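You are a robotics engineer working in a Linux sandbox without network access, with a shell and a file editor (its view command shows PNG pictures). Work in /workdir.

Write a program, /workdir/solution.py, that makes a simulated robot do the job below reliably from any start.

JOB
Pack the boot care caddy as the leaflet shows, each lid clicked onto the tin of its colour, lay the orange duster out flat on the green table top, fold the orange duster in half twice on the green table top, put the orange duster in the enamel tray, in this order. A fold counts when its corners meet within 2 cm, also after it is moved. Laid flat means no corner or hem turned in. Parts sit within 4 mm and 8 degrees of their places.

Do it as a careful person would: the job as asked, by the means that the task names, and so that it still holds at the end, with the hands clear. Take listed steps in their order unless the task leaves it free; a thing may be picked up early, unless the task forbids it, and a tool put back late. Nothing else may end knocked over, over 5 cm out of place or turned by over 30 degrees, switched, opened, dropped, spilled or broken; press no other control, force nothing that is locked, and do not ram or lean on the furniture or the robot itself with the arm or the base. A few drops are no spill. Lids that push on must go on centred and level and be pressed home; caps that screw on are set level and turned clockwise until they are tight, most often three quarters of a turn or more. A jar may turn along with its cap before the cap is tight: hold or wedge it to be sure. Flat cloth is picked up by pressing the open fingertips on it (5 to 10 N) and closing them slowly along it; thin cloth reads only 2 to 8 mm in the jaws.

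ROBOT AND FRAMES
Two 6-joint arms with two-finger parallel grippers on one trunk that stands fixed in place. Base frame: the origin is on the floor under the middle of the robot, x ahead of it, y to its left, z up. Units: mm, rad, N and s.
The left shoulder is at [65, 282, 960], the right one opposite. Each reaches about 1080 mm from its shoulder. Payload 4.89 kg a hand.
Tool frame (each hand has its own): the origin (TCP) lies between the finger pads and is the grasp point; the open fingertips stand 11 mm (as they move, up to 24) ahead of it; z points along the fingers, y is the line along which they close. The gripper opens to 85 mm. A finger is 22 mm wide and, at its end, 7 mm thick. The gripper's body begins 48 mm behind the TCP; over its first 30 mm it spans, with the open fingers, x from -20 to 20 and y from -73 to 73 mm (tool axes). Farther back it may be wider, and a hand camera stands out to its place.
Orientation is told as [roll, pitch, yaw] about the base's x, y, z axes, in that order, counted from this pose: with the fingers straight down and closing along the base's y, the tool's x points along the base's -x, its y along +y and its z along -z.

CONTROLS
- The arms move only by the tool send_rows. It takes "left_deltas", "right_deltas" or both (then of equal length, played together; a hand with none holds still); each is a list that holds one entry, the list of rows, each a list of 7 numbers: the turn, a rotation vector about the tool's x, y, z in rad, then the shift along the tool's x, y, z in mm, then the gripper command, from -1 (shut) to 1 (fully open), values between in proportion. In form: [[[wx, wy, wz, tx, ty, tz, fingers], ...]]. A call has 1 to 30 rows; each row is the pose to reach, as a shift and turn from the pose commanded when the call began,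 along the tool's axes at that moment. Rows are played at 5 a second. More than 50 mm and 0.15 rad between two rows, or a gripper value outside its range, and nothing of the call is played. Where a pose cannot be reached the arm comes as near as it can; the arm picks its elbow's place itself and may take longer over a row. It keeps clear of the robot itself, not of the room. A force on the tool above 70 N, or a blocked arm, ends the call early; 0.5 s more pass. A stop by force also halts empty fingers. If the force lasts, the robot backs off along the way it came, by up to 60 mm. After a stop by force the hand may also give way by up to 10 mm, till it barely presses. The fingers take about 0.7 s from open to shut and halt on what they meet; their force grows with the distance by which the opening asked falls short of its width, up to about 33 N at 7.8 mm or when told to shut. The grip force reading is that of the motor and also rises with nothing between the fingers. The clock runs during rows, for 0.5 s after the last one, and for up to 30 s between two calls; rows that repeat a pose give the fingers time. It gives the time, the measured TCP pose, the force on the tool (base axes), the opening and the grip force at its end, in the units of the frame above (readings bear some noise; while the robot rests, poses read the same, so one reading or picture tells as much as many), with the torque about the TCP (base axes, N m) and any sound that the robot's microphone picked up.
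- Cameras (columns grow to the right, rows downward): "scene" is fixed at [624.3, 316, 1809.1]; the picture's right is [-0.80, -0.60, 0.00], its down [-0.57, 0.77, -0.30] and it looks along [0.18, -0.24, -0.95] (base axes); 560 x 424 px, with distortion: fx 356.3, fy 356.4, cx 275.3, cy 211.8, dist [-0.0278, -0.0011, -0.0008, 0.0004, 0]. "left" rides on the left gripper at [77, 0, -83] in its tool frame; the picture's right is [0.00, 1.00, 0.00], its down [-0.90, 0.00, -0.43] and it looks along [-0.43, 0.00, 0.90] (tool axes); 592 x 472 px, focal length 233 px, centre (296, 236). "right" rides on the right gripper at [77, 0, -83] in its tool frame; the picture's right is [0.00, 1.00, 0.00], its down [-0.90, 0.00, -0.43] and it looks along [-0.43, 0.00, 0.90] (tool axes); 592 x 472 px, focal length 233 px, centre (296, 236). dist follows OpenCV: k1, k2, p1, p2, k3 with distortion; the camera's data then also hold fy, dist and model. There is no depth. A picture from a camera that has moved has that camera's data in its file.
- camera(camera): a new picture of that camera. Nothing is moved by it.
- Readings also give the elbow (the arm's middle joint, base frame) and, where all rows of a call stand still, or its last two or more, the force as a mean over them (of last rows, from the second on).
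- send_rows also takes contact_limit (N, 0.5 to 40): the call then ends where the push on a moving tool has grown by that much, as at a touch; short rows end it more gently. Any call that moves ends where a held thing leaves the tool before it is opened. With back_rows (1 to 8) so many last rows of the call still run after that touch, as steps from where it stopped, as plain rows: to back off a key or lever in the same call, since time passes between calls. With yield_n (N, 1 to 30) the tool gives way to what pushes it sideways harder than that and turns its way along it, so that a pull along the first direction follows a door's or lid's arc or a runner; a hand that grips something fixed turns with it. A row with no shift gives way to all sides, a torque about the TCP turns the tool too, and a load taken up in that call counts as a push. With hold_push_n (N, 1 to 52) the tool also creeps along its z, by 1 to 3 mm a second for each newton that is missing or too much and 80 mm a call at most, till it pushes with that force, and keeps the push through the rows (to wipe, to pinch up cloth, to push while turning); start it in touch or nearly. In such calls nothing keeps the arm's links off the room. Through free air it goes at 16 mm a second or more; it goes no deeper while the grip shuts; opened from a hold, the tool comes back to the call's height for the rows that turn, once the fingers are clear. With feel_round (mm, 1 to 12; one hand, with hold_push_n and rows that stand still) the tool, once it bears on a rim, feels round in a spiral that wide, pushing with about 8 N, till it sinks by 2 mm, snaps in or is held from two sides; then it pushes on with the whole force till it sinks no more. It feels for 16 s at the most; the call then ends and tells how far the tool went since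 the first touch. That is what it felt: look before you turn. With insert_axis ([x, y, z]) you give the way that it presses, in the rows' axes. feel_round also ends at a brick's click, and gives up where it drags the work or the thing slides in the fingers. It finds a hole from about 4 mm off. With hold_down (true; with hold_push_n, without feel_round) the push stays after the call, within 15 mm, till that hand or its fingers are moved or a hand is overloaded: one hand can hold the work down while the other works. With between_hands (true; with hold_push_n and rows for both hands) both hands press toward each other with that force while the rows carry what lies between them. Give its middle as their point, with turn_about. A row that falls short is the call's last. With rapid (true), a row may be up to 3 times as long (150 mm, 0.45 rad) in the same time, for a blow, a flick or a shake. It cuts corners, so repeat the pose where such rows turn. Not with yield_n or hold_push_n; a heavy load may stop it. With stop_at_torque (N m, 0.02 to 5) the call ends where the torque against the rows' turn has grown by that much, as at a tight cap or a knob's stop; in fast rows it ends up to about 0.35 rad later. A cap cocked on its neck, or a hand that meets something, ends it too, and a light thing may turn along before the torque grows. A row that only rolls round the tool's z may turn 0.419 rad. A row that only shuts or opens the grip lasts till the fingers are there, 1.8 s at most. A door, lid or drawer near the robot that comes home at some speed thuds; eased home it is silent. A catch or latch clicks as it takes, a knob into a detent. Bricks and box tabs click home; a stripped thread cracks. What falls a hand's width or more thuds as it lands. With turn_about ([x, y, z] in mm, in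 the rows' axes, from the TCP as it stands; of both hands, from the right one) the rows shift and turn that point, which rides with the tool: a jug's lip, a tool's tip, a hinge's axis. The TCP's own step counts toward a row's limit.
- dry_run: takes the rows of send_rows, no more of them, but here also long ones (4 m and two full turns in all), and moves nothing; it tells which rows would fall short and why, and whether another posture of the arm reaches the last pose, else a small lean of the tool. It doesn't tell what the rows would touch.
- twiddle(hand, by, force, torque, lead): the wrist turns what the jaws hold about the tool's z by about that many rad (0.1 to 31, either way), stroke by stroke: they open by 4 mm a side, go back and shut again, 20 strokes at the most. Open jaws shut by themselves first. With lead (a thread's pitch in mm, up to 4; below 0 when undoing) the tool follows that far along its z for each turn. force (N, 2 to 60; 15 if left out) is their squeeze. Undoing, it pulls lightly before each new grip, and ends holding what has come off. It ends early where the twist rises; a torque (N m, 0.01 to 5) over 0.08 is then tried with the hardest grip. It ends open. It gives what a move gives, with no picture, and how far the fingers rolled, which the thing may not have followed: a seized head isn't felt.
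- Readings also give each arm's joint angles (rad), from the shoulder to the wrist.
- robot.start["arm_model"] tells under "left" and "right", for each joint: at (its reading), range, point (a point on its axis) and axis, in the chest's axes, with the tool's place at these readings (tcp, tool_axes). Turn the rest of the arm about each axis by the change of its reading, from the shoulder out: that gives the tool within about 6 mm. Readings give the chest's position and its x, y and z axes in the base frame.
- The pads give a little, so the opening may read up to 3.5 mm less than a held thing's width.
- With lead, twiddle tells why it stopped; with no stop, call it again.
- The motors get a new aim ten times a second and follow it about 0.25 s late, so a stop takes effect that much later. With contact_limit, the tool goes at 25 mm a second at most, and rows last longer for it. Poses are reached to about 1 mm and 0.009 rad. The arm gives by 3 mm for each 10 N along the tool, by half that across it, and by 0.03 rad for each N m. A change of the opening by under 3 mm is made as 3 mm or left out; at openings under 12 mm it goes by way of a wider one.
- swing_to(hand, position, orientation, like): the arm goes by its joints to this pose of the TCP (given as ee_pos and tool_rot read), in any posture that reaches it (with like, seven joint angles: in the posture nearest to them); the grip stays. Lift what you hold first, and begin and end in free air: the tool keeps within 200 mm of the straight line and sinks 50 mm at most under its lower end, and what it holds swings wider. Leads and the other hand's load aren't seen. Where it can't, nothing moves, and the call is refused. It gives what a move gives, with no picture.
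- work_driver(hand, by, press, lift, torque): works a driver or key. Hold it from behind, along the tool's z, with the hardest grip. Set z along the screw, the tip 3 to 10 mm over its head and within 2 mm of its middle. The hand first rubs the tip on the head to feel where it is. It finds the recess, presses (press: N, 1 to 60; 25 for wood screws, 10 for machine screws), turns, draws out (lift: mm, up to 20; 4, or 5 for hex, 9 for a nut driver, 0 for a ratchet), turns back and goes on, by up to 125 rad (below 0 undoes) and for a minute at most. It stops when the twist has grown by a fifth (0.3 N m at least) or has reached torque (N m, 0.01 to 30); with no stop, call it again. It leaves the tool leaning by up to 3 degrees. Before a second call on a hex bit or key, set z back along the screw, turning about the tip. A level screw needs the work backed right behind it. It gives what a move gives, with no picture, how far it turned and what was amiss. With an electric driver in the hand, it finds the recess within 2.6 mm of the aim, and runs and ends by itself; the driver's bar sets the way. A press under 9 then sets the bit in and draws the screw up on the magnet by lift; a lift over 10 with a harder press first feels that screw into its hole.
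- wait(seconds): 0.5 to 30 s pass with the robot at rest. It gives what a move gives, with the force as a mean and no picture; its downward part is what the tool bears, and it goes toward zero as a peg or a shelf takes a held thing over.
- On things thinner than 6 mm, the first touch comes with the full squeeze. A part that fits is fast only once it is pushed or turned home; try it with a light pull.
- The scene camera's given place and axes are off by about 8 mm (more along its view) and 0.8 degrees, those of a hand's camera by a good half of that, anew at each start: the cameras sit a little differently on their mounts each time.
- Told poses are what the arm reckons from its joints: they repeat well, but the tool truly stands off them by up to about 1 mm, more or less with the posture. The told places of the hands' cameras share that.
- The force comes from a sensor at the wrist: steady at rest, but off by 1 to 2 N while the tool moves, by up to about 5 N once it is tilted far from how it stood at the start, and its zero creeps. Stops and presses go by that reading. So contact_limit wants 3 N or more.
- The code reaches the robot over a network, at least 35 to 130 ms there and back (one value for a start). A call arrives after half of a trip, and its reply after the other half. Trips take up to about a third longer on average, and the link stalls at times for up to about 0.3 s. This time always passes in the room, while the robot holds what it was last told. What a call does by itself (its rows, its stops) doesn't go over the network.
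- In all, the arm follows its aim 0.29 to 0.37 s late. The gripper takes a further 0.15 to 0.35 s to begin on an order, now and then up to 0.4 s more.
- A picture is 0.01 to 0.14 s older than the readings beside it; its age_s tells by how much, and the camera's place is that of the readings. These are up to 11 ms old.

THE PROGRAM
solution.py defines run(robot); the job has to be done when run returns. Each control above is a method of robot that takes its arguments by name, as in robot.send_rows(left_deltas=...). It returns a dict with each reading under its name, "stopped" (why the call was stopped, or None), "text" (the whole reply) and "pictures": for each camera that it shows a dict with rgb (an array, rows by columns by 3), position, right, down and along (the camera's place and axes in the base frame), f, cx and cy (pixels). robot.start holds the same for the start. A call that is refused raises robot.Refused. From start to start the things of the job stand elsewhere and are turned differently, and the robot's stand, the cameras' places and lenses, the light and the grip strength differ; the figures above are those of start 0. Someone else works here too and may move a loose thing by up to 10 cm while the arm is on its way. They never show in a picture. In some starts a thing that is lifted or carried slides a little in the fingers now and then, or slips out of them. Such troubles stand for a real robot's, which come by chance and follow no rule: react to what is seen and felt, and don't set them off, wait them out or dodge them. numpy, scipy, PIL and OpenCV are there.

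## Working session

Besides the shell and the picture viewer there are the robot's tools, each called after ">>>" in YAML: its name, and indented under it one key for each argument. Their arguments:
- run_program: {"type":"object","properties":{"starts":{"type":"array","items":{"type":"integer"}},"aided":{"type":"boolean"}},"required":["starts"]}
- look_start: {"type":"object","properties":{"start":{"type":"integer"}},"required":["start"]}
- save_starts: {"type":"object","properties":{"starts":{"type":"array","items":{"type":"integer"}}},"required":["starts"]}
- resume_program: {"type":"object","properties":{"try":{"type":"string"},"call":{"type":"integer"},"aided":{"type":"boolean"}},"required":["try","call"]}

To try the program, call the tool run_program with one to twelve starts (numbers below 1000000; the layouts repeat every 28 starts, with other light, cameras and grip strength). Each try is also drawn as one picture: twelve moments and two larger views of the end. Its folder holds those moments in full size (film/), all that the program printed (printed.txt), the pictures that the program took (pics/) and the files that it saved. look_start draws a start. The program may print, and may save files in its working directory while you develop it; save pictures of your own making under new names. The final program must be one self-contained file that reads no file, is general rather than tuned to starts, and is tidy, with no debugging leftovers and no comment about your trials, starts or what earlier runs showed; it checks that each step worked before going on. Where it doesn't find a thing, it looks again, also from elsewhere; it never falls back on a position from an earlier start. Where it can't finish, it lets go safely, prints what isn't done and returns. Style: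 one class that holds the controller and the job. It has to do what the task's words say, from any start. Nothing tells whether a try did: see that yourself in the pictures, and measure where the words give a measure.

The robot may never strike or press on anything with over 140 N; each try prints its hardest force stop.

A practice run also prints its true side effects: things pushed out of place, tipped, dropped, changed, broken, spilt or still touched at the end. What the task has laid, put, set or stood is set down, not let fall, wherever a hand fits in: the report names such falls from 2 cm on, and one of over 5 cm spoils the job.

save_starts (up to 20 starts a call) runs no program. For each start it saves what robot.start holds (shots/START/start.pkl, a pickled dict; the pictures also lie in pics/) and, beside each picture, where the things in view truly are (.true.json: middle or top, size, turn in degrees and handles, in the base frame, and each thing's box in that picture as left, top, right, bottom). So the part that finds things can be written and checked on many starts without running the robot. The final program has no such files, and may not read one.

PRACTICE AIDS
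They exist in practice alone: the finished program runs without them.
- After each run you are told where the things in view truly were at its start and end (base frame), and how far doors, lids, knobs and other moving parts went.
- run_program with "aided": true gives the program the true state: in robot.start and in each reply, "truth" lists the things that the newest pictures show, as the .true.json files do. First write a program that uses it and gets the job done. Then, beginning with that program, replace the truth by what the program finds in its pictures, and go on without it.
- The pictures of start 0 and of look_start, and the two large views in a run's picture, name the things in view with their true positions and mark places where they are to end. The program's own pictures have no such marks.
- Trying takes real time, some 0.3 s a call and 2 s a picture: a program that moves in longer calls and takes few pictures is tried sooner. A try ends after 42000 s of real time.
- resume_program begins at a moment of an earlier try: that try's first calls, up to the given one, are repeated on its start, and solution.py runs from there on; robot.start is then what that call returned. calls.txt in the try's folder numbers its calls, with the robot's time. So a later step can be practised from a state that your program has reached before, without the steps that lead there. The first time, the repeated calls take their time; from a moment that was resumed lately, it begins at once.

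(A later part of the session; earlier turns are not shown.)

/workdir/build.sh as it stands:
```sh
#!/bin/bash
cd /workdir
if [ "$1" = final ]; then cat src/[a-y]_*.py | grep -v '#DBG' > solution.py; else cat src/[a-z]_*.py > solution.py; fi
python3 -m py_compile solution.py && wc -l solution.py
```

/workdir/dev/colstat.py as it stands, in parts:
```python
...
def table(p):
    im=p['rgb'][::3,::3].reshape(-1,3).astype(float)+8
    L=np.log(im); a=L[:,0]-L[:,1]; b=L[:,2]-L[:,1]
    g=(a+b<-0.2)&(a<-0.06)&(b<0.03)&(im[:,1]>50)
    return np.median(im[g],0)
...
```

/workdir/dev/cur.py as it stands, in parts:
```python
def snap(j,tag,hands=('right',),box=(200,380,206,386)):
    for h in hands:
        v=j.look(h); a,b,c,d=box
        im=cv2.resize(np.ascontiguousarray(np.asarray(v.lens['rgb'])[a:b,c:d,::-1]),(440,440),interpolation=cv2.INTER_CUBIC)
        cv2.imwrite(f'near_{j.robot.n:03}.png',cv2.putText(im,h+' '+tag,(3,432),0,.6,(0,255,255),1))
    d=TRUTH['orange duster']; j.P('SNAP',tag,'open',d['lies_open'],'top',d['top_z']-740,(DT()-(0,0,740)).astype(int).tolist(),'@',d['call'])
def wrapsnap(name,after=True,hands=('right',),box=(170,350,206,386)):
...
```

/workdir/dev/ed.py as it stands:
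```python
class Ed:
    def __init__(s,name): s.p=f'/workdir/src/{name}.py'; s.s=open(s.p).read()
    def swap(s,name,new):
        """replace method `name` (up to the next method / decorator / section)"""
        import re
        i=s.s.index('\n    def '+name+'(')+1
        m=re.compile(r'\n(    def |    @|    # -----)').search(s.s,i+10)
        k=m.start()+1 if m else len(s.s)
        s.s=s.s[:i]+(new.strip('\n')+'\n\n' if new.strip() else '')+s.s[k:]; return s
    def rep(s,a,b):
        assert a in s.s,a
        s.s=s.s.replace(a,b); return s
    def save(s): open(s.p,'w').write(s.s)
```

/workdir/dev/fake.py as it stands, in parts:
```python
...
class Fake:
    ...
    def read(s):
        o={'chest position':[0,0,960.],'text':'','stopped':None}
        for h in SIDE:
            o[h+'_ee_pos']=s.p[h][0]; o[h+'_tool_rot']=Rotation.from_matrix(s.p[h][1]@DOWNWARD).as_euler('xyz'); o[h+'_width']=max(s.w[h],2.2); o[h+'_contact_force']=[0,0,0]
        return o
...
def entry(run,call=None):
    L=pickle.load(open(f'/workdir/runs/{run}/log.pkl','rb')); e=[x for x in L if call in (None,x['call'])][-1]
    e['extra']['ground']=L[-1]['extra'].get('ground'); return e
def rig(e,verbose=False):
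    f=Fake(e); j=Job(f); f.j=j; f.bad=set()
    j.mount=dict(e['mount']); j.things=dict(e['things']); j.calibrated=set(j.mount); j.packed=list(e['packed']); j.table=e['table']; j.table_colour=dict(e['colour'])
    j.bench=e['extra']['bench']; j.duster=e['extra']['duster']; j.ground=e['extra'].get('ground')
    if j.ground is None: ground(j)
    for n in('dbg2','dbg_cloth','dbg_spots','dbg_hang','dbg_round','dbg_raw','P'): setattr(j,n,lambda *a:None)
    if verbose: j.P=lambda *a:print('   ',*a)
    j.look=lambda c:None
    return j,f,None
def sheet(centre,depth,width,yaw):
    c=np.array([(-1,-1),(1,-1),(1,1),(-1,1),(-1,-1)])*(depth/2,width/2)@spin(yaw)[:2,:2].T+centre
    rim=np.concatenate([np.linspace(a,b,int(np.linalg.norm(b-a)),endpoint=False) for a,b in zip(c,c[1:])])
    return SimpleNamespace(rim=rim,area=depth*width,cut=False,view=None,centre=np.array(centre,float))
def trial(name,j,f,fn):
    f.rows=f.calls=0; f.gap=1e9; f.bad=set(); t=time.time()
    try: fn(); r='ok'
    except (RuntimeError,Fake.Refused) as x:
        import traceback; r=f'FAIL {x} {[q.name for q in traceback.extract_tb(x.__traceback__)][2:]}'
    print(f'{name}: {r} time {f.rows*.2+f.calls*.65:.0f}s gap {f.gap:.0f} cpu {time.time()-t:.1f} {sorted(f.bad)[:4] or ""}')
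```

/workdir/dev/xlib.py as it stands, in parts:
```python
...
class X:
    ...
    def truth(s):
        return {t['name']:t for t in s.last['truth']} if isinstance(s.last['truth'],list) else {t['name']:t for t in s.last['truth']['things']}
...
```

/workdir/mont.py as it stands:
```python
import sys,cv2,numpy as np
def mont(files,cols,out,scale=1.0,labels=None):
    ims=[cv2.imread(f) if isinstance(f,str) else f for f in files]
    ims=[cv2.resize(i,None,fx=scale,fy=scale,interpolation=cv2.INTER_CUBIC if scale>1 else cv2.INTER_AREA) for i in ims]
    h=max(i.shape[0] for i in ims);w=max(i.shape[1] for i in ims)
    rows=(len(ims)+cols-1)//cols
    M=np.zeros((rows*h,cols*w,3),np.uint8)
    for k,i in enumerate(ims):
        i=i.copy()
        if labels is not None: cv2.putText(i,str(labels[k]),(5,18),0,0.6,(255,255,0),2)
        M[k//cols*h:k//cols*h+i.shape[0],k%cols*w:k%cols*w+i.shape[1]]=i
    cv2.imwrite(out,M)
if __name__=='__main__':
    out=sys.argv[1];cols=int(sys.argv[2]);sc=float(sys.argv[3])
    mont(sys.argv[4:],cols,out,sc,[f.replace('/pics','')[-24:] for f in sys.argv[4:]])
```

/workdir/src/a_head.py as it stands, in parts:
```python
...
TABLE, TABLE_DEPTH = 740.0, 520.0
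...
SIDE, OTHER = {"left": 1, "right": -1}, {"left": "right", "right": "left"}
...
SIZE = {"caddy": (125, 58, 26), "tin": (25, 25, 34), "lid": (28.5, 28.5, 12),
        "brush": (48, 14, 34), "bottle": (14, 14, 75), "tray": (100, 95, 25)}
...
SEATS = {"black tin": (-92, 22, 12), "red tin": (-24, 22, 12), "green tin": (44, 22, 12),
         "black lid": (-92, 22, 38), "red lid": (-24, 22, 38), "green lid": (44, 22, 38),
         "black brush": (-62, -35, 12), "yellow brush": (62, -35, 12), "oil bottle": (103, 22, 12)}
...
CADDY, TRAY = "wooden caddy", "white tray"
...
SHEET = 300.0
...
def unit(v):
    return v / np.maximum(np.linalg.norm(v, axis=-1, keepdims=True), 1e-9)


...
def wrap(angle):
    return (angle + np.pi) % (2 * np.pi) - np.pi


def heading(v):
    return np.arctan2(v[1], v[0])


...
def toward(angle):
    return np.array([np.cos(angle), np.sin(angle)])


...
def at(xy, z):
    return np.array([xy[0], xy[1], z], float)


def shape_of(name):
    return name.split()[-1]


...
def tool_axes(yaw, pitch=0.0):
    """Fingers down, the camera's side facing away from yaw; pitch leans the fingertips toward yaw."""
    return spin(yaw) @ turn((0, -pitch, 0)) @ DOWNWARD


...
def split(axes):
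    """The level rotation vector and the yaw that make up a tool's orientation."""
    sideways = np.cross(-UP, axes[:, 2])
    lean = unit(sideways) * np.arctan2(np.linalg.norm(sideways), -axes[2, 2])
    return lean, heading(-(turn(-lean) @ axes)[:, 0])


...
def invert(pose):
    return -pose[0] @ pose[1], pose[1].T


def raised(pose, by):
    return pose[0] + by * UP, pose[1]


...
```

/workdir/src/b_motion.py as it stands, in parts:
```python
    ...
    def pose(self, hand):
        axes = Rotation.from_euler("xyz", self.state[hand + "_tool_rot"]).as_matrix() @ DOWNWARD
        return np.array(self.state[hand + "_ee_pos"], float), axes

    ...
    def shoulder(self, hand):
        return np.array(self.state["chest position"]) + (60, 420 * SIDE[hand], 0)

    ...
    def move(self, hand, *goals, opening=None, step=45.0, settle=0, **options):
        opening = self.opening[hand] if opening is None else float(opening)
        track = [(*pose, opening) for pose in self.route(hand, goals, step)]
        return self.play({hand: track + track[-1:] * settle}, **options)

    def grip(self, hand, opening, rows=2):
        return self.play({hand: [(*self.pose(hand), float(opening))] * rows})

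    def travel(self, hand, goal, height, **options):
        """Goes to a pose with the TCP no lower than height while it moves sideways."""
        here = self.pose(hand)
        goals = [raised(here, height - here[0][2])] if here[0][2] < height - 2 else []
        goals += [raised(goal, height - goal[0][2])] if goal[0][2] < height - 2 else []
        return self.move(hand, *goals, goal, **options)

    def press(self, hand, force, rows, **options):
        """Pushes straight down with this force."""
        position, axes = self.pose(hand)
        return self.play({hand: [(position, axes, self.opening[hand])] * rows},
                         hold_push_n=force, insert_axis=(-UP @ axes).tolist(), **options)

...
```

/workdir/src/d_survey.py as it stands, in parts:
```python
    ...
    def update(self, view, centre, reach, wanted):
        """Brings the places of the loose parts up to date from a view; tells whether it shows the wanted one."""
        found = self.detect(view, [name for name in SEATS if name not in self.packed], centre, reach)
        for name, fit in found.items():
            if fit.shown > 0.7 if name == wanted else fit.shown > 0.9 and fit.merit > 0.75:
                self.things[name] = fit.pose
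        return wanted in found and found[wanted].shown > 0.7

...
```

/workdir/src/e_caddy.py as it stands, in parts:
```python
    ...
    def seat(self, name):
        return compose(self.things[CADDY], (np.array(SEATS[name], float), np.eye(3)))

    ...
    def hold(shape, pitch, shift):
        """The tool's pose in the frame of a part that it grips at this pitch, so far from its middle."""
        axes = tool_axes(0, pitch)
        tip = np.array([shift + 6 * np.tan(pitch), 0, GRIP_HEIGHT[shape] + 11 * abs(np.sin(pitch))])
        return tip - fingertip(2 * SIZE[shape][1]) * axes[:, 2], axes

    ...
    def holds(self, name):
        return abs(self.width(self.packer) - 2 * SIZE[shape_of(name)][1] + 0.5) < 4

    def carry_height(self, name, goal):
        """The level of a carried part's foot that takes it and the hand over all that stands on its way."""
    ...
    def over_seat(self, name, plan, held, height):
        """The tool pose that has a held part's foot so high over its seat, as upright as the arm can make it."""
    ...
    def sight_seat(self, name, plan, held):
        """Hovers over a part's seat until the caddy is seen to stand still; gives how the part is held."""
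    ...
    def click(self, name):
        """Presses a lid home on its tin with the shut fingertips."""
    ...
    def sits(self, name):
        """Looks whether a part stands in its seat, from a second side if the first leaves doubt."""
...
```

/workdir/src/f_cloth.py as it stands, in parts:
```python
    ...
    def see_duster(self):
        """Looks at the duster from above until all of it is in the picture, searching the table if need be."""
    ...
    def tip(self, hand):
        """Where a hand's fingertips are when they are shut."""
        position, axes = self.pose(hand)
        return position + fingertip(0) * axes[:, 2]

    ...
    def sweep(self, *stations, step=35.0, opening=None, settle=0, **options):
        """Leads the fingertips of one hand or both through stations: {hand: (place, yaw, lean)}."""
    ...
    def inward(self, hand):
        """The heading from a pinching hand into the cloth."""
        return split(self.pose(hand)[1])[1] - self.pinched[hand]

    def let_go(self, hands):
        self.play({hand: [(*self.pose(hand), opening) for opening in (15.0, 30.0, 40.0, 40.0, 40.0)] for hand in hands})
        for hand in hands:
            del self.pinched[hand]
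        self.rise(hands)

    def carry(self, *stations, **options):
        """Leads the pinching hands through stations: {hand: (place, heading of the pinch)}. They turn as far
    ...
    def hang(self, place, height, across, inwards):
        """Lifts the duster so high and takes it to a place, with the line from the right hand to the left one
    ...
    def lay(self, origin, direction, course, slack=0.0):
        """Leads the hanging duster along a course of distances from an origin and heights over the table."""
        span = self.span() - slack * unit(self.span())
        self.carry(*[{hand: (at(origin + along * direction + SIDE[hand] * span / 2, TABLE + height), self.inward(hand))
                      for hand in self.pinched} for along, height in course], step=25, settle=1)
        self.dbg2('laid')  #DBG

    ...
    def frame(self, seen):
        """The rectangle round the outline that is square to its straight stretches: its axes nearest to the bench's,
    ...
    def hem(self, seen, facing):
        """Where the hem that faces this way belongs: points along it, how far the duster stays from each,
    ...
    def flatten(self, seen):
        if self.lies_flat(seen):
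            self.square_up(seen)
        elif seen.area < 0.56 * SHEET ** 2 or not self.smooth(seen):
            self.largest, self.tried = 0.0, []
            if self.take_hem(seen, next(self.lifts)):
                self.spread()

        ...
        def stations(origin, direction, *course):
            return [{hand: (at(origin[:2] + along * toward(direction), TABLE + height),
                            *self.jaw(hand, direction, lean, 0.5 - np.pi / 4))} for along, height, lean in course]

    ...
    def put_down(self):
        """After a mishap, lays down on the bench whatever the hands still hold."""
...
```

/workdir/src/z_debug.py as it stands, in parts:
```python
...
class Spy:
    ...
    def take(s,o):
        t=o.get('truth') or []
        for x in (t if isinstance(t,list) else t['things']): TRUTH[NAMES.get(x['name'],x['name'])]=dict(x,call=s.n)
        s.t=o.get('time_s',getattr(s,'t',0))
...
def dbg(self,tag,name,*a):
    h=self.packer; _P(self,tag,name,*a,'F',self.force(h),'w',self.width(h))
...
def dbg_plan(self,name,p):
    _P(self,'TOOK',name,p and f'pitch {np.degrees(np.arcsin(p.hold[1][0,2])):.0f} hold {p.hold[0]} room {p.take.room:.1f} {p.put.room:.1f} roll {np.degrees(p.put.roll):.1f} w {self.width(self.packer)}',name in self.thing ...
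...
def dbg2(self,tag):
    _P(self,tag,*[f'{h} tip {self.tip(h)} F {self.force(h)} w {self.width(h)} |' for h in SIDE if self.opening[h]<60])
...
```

View /workdir/v/a.png

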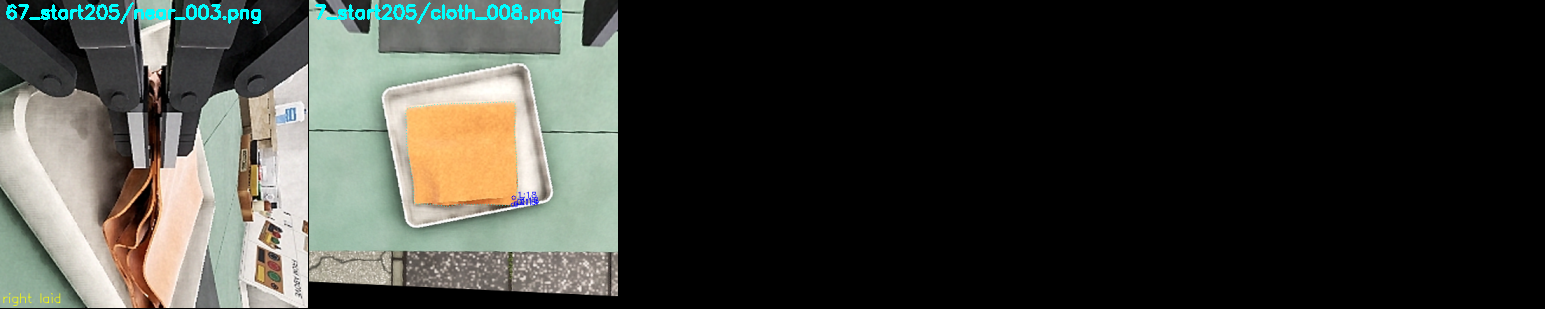

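```bash
cd /workdir && cat > dev/e5.py <<'EOF'
from ed import Ed
e=Ed('f_cloth')
e.rep("0.5 - np.pi / 4))","-0.18))")
e.rep('''        self.sweep(*stations(tray, direction, (90, 186, 0), (40, 155, 0.2), (-35, 85, 0.5), (-66, 20, 0.65)), step=15, settle=2)
''','''        self.sweep(*stations(tray, direction, (112, 192, 0), (78, 180, 0.35), (23, 150, 0.8), (-32, 95, 1.1), (-67, 40, 1.12)),
                   step=15, settle=2)
''')
e.rep("(-96, 58, 0.65)), step=9)","(-108, 58, 1.12)), step=9)").rep("(-106, 140, 0.4)","(-110, 140, 0.6)")
e.save()
c=Ed('e_caddy')
c.swap('put','''
    def set_in(self, name, plan, held, insist):
        """Lowers a part held so into its seat; if it insists, it feels for the seat where the part meets the rim."""
        hand, home = self.packer, self.over_seat(name, plan, held, 0)
        depth = 8 if shape_of(name) == "lid" else 14

        def proud():
            return self.pose(hand)[0][2] - home[0][2] > depth / 2

        for _ in range(2):
            self.move(hand, raised(home, depth + 4 + 14 * abs(plan.put.roll)), settle=1)
        self.move(hand, raised(home, -3), contact_limit=6)
        self.dbg('touch', name, self.pose(hand)[0] - home[0])  #DBG
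        if insist and proud() and self.holds(name):
            self.press(hand, 10, 3)
            self.dbg('pushed', name, self.pose(hand)[0] - home[0])  #DBG
        if insist and proud() and self.holds(name):
            self.press(hand, 12, 5, feel_round=5)
            self.dbg('felt', name, self.pose(hand)[0] - home[0])  #DBG
            self.move(hand, raised(self.pose(hand), home[0][2] - 3 - self.pose(hand)[0][2]), contact_limit=6)
            self.dbg('touch', name, self.pose(hand)[0] - home[0])  #DBG
        if proud():
            self.move(hand, raised(self.pose(hand), 8))
        return not proud()

    def put(self, name, plan):
        """Carries the held part to its seat, sets it in and lets go. A part that seems to have slid in the fingers
        is also tried as it was taken, and one that will not go in is set back on the table."""
        hand, shape = self.packer, shape_of(name)
        held = taken = invert(plan.hold)
        origin = self.things.pop(name)
        for _ in range(3):
            held = self.sight_seat(name, plan, held)
            if held is None:
                self.things[name] = origin
                return False
            guesses = [(held, False), (taken, False)] if np.linalg.norm(held[0] - taken[0]) > 2.5 else []
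            seated = any(self.set_in(name, plan, *guess) for guess in guesses + [(held, True)])
            if seated:
                break
        else:
            self.things[name], above = origin, raised(plan.take.tool, 20)
            self.travel(hand, above, self.carry_height(name, origin[0]) + plan.hold[0][2], settle=1)
            self.move(hand, raised(above, -30), contact_limit=5)
        self.grip(hand, 2 * SIZE[shape][1] + np.clip(3 + plan.put.room, 5, 10))
        self.move(hand, raised(self.pose(hand), 30 if shape == "lid" else 60))
        return seated
''')
c.swap('pack','''
    def pack(self):
        """Packs the parts in the leaflet's order. One that was felt to go in but is not seen there counts
        as packed only if it is nowhere on the table."""
        for name in SEATS:
            felt = False
            for _ in range(4):
                plan = self.take(name)
                self.dbg_plan(name, plan)  #DBG
                if felt and name not in self.things:
                    print(f"The {name} went into its seat but could not be made out there.")
                    break
                self.heard.clear()
                felt = plan and self.put(name, plan) and (shape_of(name) != "lid" or self.click(name) or self.click(name))
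                if felt and self.sits(name):
                    break
            else:
                return False
            self.packed.append(name)
            self.things[name] = self.seat(name)
        return True
''').save()
z=Ed('z_debug').rep("BUDGET=1000","BUDGET=1100").rep("300*(done>0)","400*(done>0)").save()
EOF
cd dev && python3 e5.py && cd .. && ./build.sh && cat > dev/t28.py <<'EOF'
from fake import *
import os
rng=np.random.default_rng(int(sys.argv[1]) if sys.argv[1:] else 0)
for run in sorted(os.listdir('/workdir/runs')):
    if not run.startswith('058_'): continue
    e=entry(run)
    if e['extra']['bench'] is None: continue
    j,f,_=rig(e); b=j.bench; a=heading(b.ahead); j.dbg_peek=lambda *a:None
    j.P=lambda *a:a[0] in('dodge',) and print('    ',*a)
    f.p={h:(at(j.shoulder(h)+(400,0,0),TABLE+290),tool_axes(0)) for h in SIDE}; j.state.update(f.read())
    s=int(run.split('start')[1])%28
    j.duster=np.array(truth(s)['orange duster']['centre'][:2])
    def sil(v,c,level=2):
        if not j.pinched: return sheet(j.duster,160,160,rng.random()*6)
        t=j.tip(list(j.pinched)[0])[:2]; c=c[:2]+rng.normal(size=2)*35; u=unit(c-t)
        return sheet(c-100*u,141,141,heading(u)+np.pi/4+rng.normal()*.2)
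    j.silhouette=sil
    trial(f'{run} {s}',j,f,lambda:(j.flatten(j.see_duster()),j.see_duster()))
    trial('      after',j,f,lambda:(j.put_down(),j.see_duster())) if j.pinched else 0
EOF
cd dev; python3 t28.py 0 > /tmp/a & python3 t28.py 1 > /tmp/b; wait; cut -c1-200 /tmp/a /tmp/b
```

```text
2139 solution.py
058_start196 0: ok time 103s gap 30 cpu 2.7 
058_start197 1: ok time 89s gap 77 cpu 2.5 
058_start201 5: ok time 102s gap 31 cpu 2.9 
058_start203 7: ok time 98s gap 36 cpu 2.8 
058_start205 9: ok time 103s gap 27 cpu 2.7 
058_start207 11: ok time 105s gap 33 cpu 2.8 
     dodge left 45 0 [ 0. 45.  0.]
058_start212 16: FAIL the arms would meet ['flatten', 'spread', 'hang', 'carry', 'sweep', 'play'] time 88s gap 23 cpu 2.2 
     dodge right 45 -0.8 [0. 0. 0.]
      after: ok time 10s gap 20 cpu 0.1 
058_start215 19: ok time 92s gap 45 cpu 2.7 
058_start219 23: ok time 91s gap 37 cpu 2.5 
058_start222 26: FAIL the hands cannot get at the duster ['flatten', 'take_hem', 'pinch_trailing', 'pinch', 'touch_down'] time 35s gap 149 cpu 1.0 
      after: ok time 11s gap 168 cpu 0.0 
058_start223 27: ok time 86s gap 47 cpu 2.6 
058_start196 0: ok time 86s gap 25 cpu 2.5 
058_start197 1: ok time 86s gap 42 cpu 2.5 
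058_start201 5: ok time 103s gap 33 cpu 2.8 
058_start203 7: ok time 104s gap 30 cpu 2.8 
058_start205 9: ok time 100s gap 80 cpu 2.7 
058_start207 11: ok time 104s gap 30 cpu 2.8 
058_start212 16: FAIL the arms would meet ['flatten', 'spread', 'hang', 'carry', 'sweep', 'play'] time 68s gap 29 cpu 1.9 
     dodge right 45 0 [0. 0. 0.]
      after: ok time 10s gap 16 cpu 0.1 
058_start215 19: ok time 89s gap 33 cpu 2.6 
058_start219 23: ok time 91s gap 34 cpu 2.4 
058_start222 26: ok time 97s gap 20 cpu 3.1 
058_start223 27: ok time 86s gap 31 cpu 2.6 
```

```bash
cd /workdir && python3 mont.py v/a.png 2 1 shots/16/pics/000_scene.png shots/26/pics/000_scene.png; cd dev; python3 - <<'EOF'
from fake import *
for r in ('058_start212','058_start222'):
    e=entry(r); print(e['table'].low,e['table'].high,e['things'][CADDY][0])
    print({k:v.get('centre') for k,v in truth(int(r[-3:])%28).items() if k not in SEATS})
EOF
```

```text
[243.51  97.05] [1504.53  608.98] [391.88 506.93 740.  ]
{'wooden caddy': [390.0, 502.0, 753.0], 'orange duster': [1020.0, 445.0, 762.0], 'green table top': None, 'tray': None, 'leaflet': [495.0, 684.0, 873.0]}
[204.22 144.  ] [1475.  655.] [450.96 550.   740.  ]
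{'wooden caddy': [447.0, 510.0, 753.0], 'orange duster': [970.0, 499.0, 764.0], 'green table top': None, 'tray': None, 'leaflet': [445.0, 734.0, 873.0]}
```

View /workdir/v/a.png

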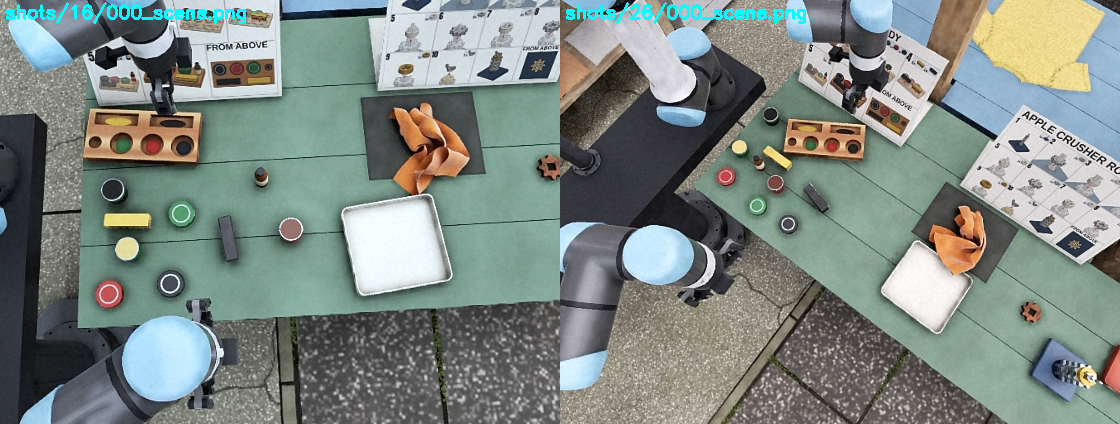

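```bash
cd /workdir && cat > dev/e6.py <<'EOF'
from ed import Ed
e=Ed('f_cloth')
e.rep('''        self.bench = SimpleNamespace(edge=edge, centre=edge + (half + 7) * ahead, ahead=ahead, aside=aside)
''','''        centre = edge + (half + 7) * ahead
        self.bench = SimpleNamespace(edge=edge, centre=centre, ahead=ahead, aside=aside,
                                     facing=snap(heading(centre), heading(ahead)))
''')
e.rep("direction = heading(self.bench.ahead) - (0.6 if lap","direction = self.bench.facing - (0.6 if lap")
e.swap('spread','''
    def spread(self):
        """Stretches the duster between two neighbouring corners and lays it out toward the robot."""
        forward, leftward = toward(self.bench.facing), toward(self.bench.facing + np.pi / 2)
        place, length = self.bench.centre + 118 * forward, SHEET - 50
        self.hang(place, length + 45, heading(leftward), {hand: heading(-side * leftward) for hand, side in SIDE.items()})
        self.carry({hand: (at(place + side * 115 * leftward, TABLE + length + 45), self.inward(hand))
                    for hand, side in SIDE.items()}, contact_limit=4)
        self.dbg2('taut')  #DBG
        self.lay(place, forward, [(0, length + 12), (-90, length - 45), (-220, 22)], slack=6)
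        self.let_go(list(SIDE))
        self.duster = self.bench.centre
''')
e.rep("row = toward(heading(bench.aside) - swing / 2)","row = toward(bench.facing + np.pi / 2 - swing / 2)")
e.rep('''"left" if outward @ self.bench.aside > 0 else''','''"left" if wrap(hem.facing - self.bench.facing) > 0 else''')
e.rep("frame, ahead, ways = self.frame(seen), heading(self.bench.ahead), []","frame, bench, ways = self.frame(seen), self.bench, []")
e.rep('''            for method, goal, odds in ((self.wipe, np.pi, 1.0), (self.comb, np.pi / 2, 0.4 + 0.8 * on_top),
                                       (self.comb, -np.pi / 2, 0.4 + 0.8 * on_top)):
                swing = wrap(ahead + goal - facing)
''','''            for method, goal, odds in ((self.wipe, heading(-bench.ahead), 1.0),
                                       (self.comb, bench.facing + np.pi / 2, 0.4 + 0.8 * on_top),
                                       (self.comb, bench.facing - np.pi / 2, 0.4 + 0.8 * on_top)):
                swing = wrap(goal - facing)
''')
e.rep("hem.facing + swing + wrap(4 * (frame.yaw - hem.facing - swing)) / 4","snap(hem.facing + swing, frame.yaw)")
e.rep("self.loose += wrap(2 * (frame.yaw + np.pi / 2 * (frame.depth > frame.width) - self.loose)) / 2","self.loose = snap(self.loose, frame.yaw + np.pi / 2 * (frame.depth > frame.width), 2)")
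e.save()
Ed('a_head').rep('''def heading(v):''','''def snap(angle, base, parts=4):
    """The nearest to an angle of the headings that divide the circle into equal parts, starting at base."""
    return angle + wrap(parts * (base - angle)) / parts


def heading(v):''').save()
EOF
cd dev && python3 e6.py && (cd ..; ./build.sh) && sed "s/if not run.startswith('058_')/if run not in('058_start212','058_start222')/" t28.py > tmp.py; for s in 0 1 2 3; do python3 tmp.py $s > /tmp/o$s & done; wait; cut -c1-200 /tmp/o[0-3]
```

```text
2147 solution.pyTraceback (most recent call last):
  File "/workdir/dev/tmp.py", line 18, in <module>
    trial(f'{run} {s}',j,f,lambda:(j.flatten(j.see_duster()),j.see_duster()))
    ~~~~~^^^^^^^^^^^^^^^^^^^^^^^^^^^^^^^^^^^^^^^^^^^^^^^^^^^^^^^^^^^^^^^^^^^^
  File "/workdir/dev/fake.py", line 50, in trial
    try: fn(); r='ok'
         ~~^^
  File "/workdir/dev/tmp.py", line 18, in <lambda>
    trial(f'{run} {s}',j,f,lambda:(j.flatten(j.see_duster()),j.see_duster()))
                                   ~~~~~~~~~^^^^^^^^^^^^^^^^
  File "sol", line 1796, in flatten
  File "sol", line 1633, in take_hem
AttributeError: 'types.SimpleNamespace' object has no attribute 'facing'
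Traceback (most recent call last):
  File "/workdir/dev/tmp.py", line 18, in <module>
    trial(f'{run} {s}',j,f,lambda:(j.flatten(j.see_duster()),j.see_duster()))
    ~~~~~^^^^^^^^^^^^^^^^^^^^^^^^^^^^^^^^^^^^^^^^^^^^^^^^^^^^^^^^^^^^^^^^^^^^
  File "/workdir/dev/fake.py", line 50, in trial
    try: fn(); r='ok'
         ~~^^
  File "/workdir/dev/tmp.py", line 18, in <lambda>
    trial(f'{run} {s}',j,f,lambda:(j.flatten(j.see_duster()),j.see_duster()))
                                   ~~~~~~~~~^^^^^^^^^^^^^^^^
  File "sol", line 1796, in flatten
  File "sol", line 1633, in take_hem
AttributeError: 'types.SimpleNamespace' object has no attribute 'facing'
Traceback (most recent call last):
  File "/workdir/dev/tmp.py", line 18, in <module>
    trial(f'{run} {s}',j,f,lambda:(j.flatten(j.see_duster()),j.see_duster()))
    ~~~~~^^^^^^^^^^^^^^^^^^^^^^^^^^^^^^^^^^^^^^^^^^^^^^^^^^^^^^^^^^^^^^^^^^^^
  File "/workdir/dev/fake.py", line 50, in trial
    try: fn(); r='ok'
         ~~^^
  File "/workdir/dev/tmp.py", line 18, in <lambda>
    trial(f'{run} {s}',j,f,lambda:(j.flatten(j.see_duster()),j.see_duster()))
                                   ~~~~~~~~~^^^^^^^^^^^^^^^^
  File "sol", line 1796, in flatten
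  File "sol", line 1633, in take_hem
AttributeError: 'types.SimpleNamespace' object has no attribute 'facing'
Traceback (most recent call last):
  File "/workdir/dev/tmp.py", line 18, in <module>
    trial(f'{run} {s}',j,f,lambda:(j.flatten(j.see_duster()),j.see_duster()))
    ~~~~~^^^^^^^^^^^^^^^^^^^^^^^^^^^^^^^^^^^^^^^^^^^^^^^^^^^^^^^^^^^^^^^^^^^^
  File "/workdir/dev/fake.py", line 50, in trial
    try: fn(); r='ok'
         ~~^^
  File "/workdir/dev/tmp.py", line 18, in <lambda>
    trial(f'{run} {s}',j,f,lambda:(j.flatten(j.see_duster()),j.see_duster()))
                                   ~~~~~~~~~^^^^^^^^^^^^^^^^
  File "sol", line 1796, in flatten
  File "sol", line 1633, in take_hem
AttributeError: 'types.SimpleNamespace' object has no attribute 'facing'
```

```bash
cd /workdir/dev && sed -i 's/^    if j.ground is None: ground(j)/    j.bench.facing=snap(heading(j.bench.centre),heading(j.bench.ahead))\n&/' fake.py; for s in 0 1 2 3; do python3 tmp.py $s > /tmp/o$s 2>&1 & done; wait; cut -c1-200 /tmp/o[0-3] | tail -30
```

```text
058_start212 16: ok time 102s gap 42 cpu 7.0 
058_start222 26: ok time 93s gap 40 cpu 6.6 
058_start212 16: ok time 94s gap 30 cpu 6.7 [('left', 6, 820, 1.0, 1.6)]
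058_start222 26: ok time 94s gap 35 cpu 7.2 
058_start212 16: ok time 95s gap 35 cpu 6.4 [('left', 6, 810, 0.9, 1.6), ('left', 6, 820, 0.9, 1.5), ('left', 6, 820, 0.9, 1.6)]
058_start222 26: ok time 87s gap 27 cpu 7.3 [('right', 17, 820, 1.0, 1.7), ('right', 17, 820, 1.0, 1.8)]
058_start212 16: ok time 110s gap 35 cpu 6.8 
058_start222 26: ok time 98s gap 29 cpu 7.3 [('left', 33, 520, 2.8, 1.8)]
```

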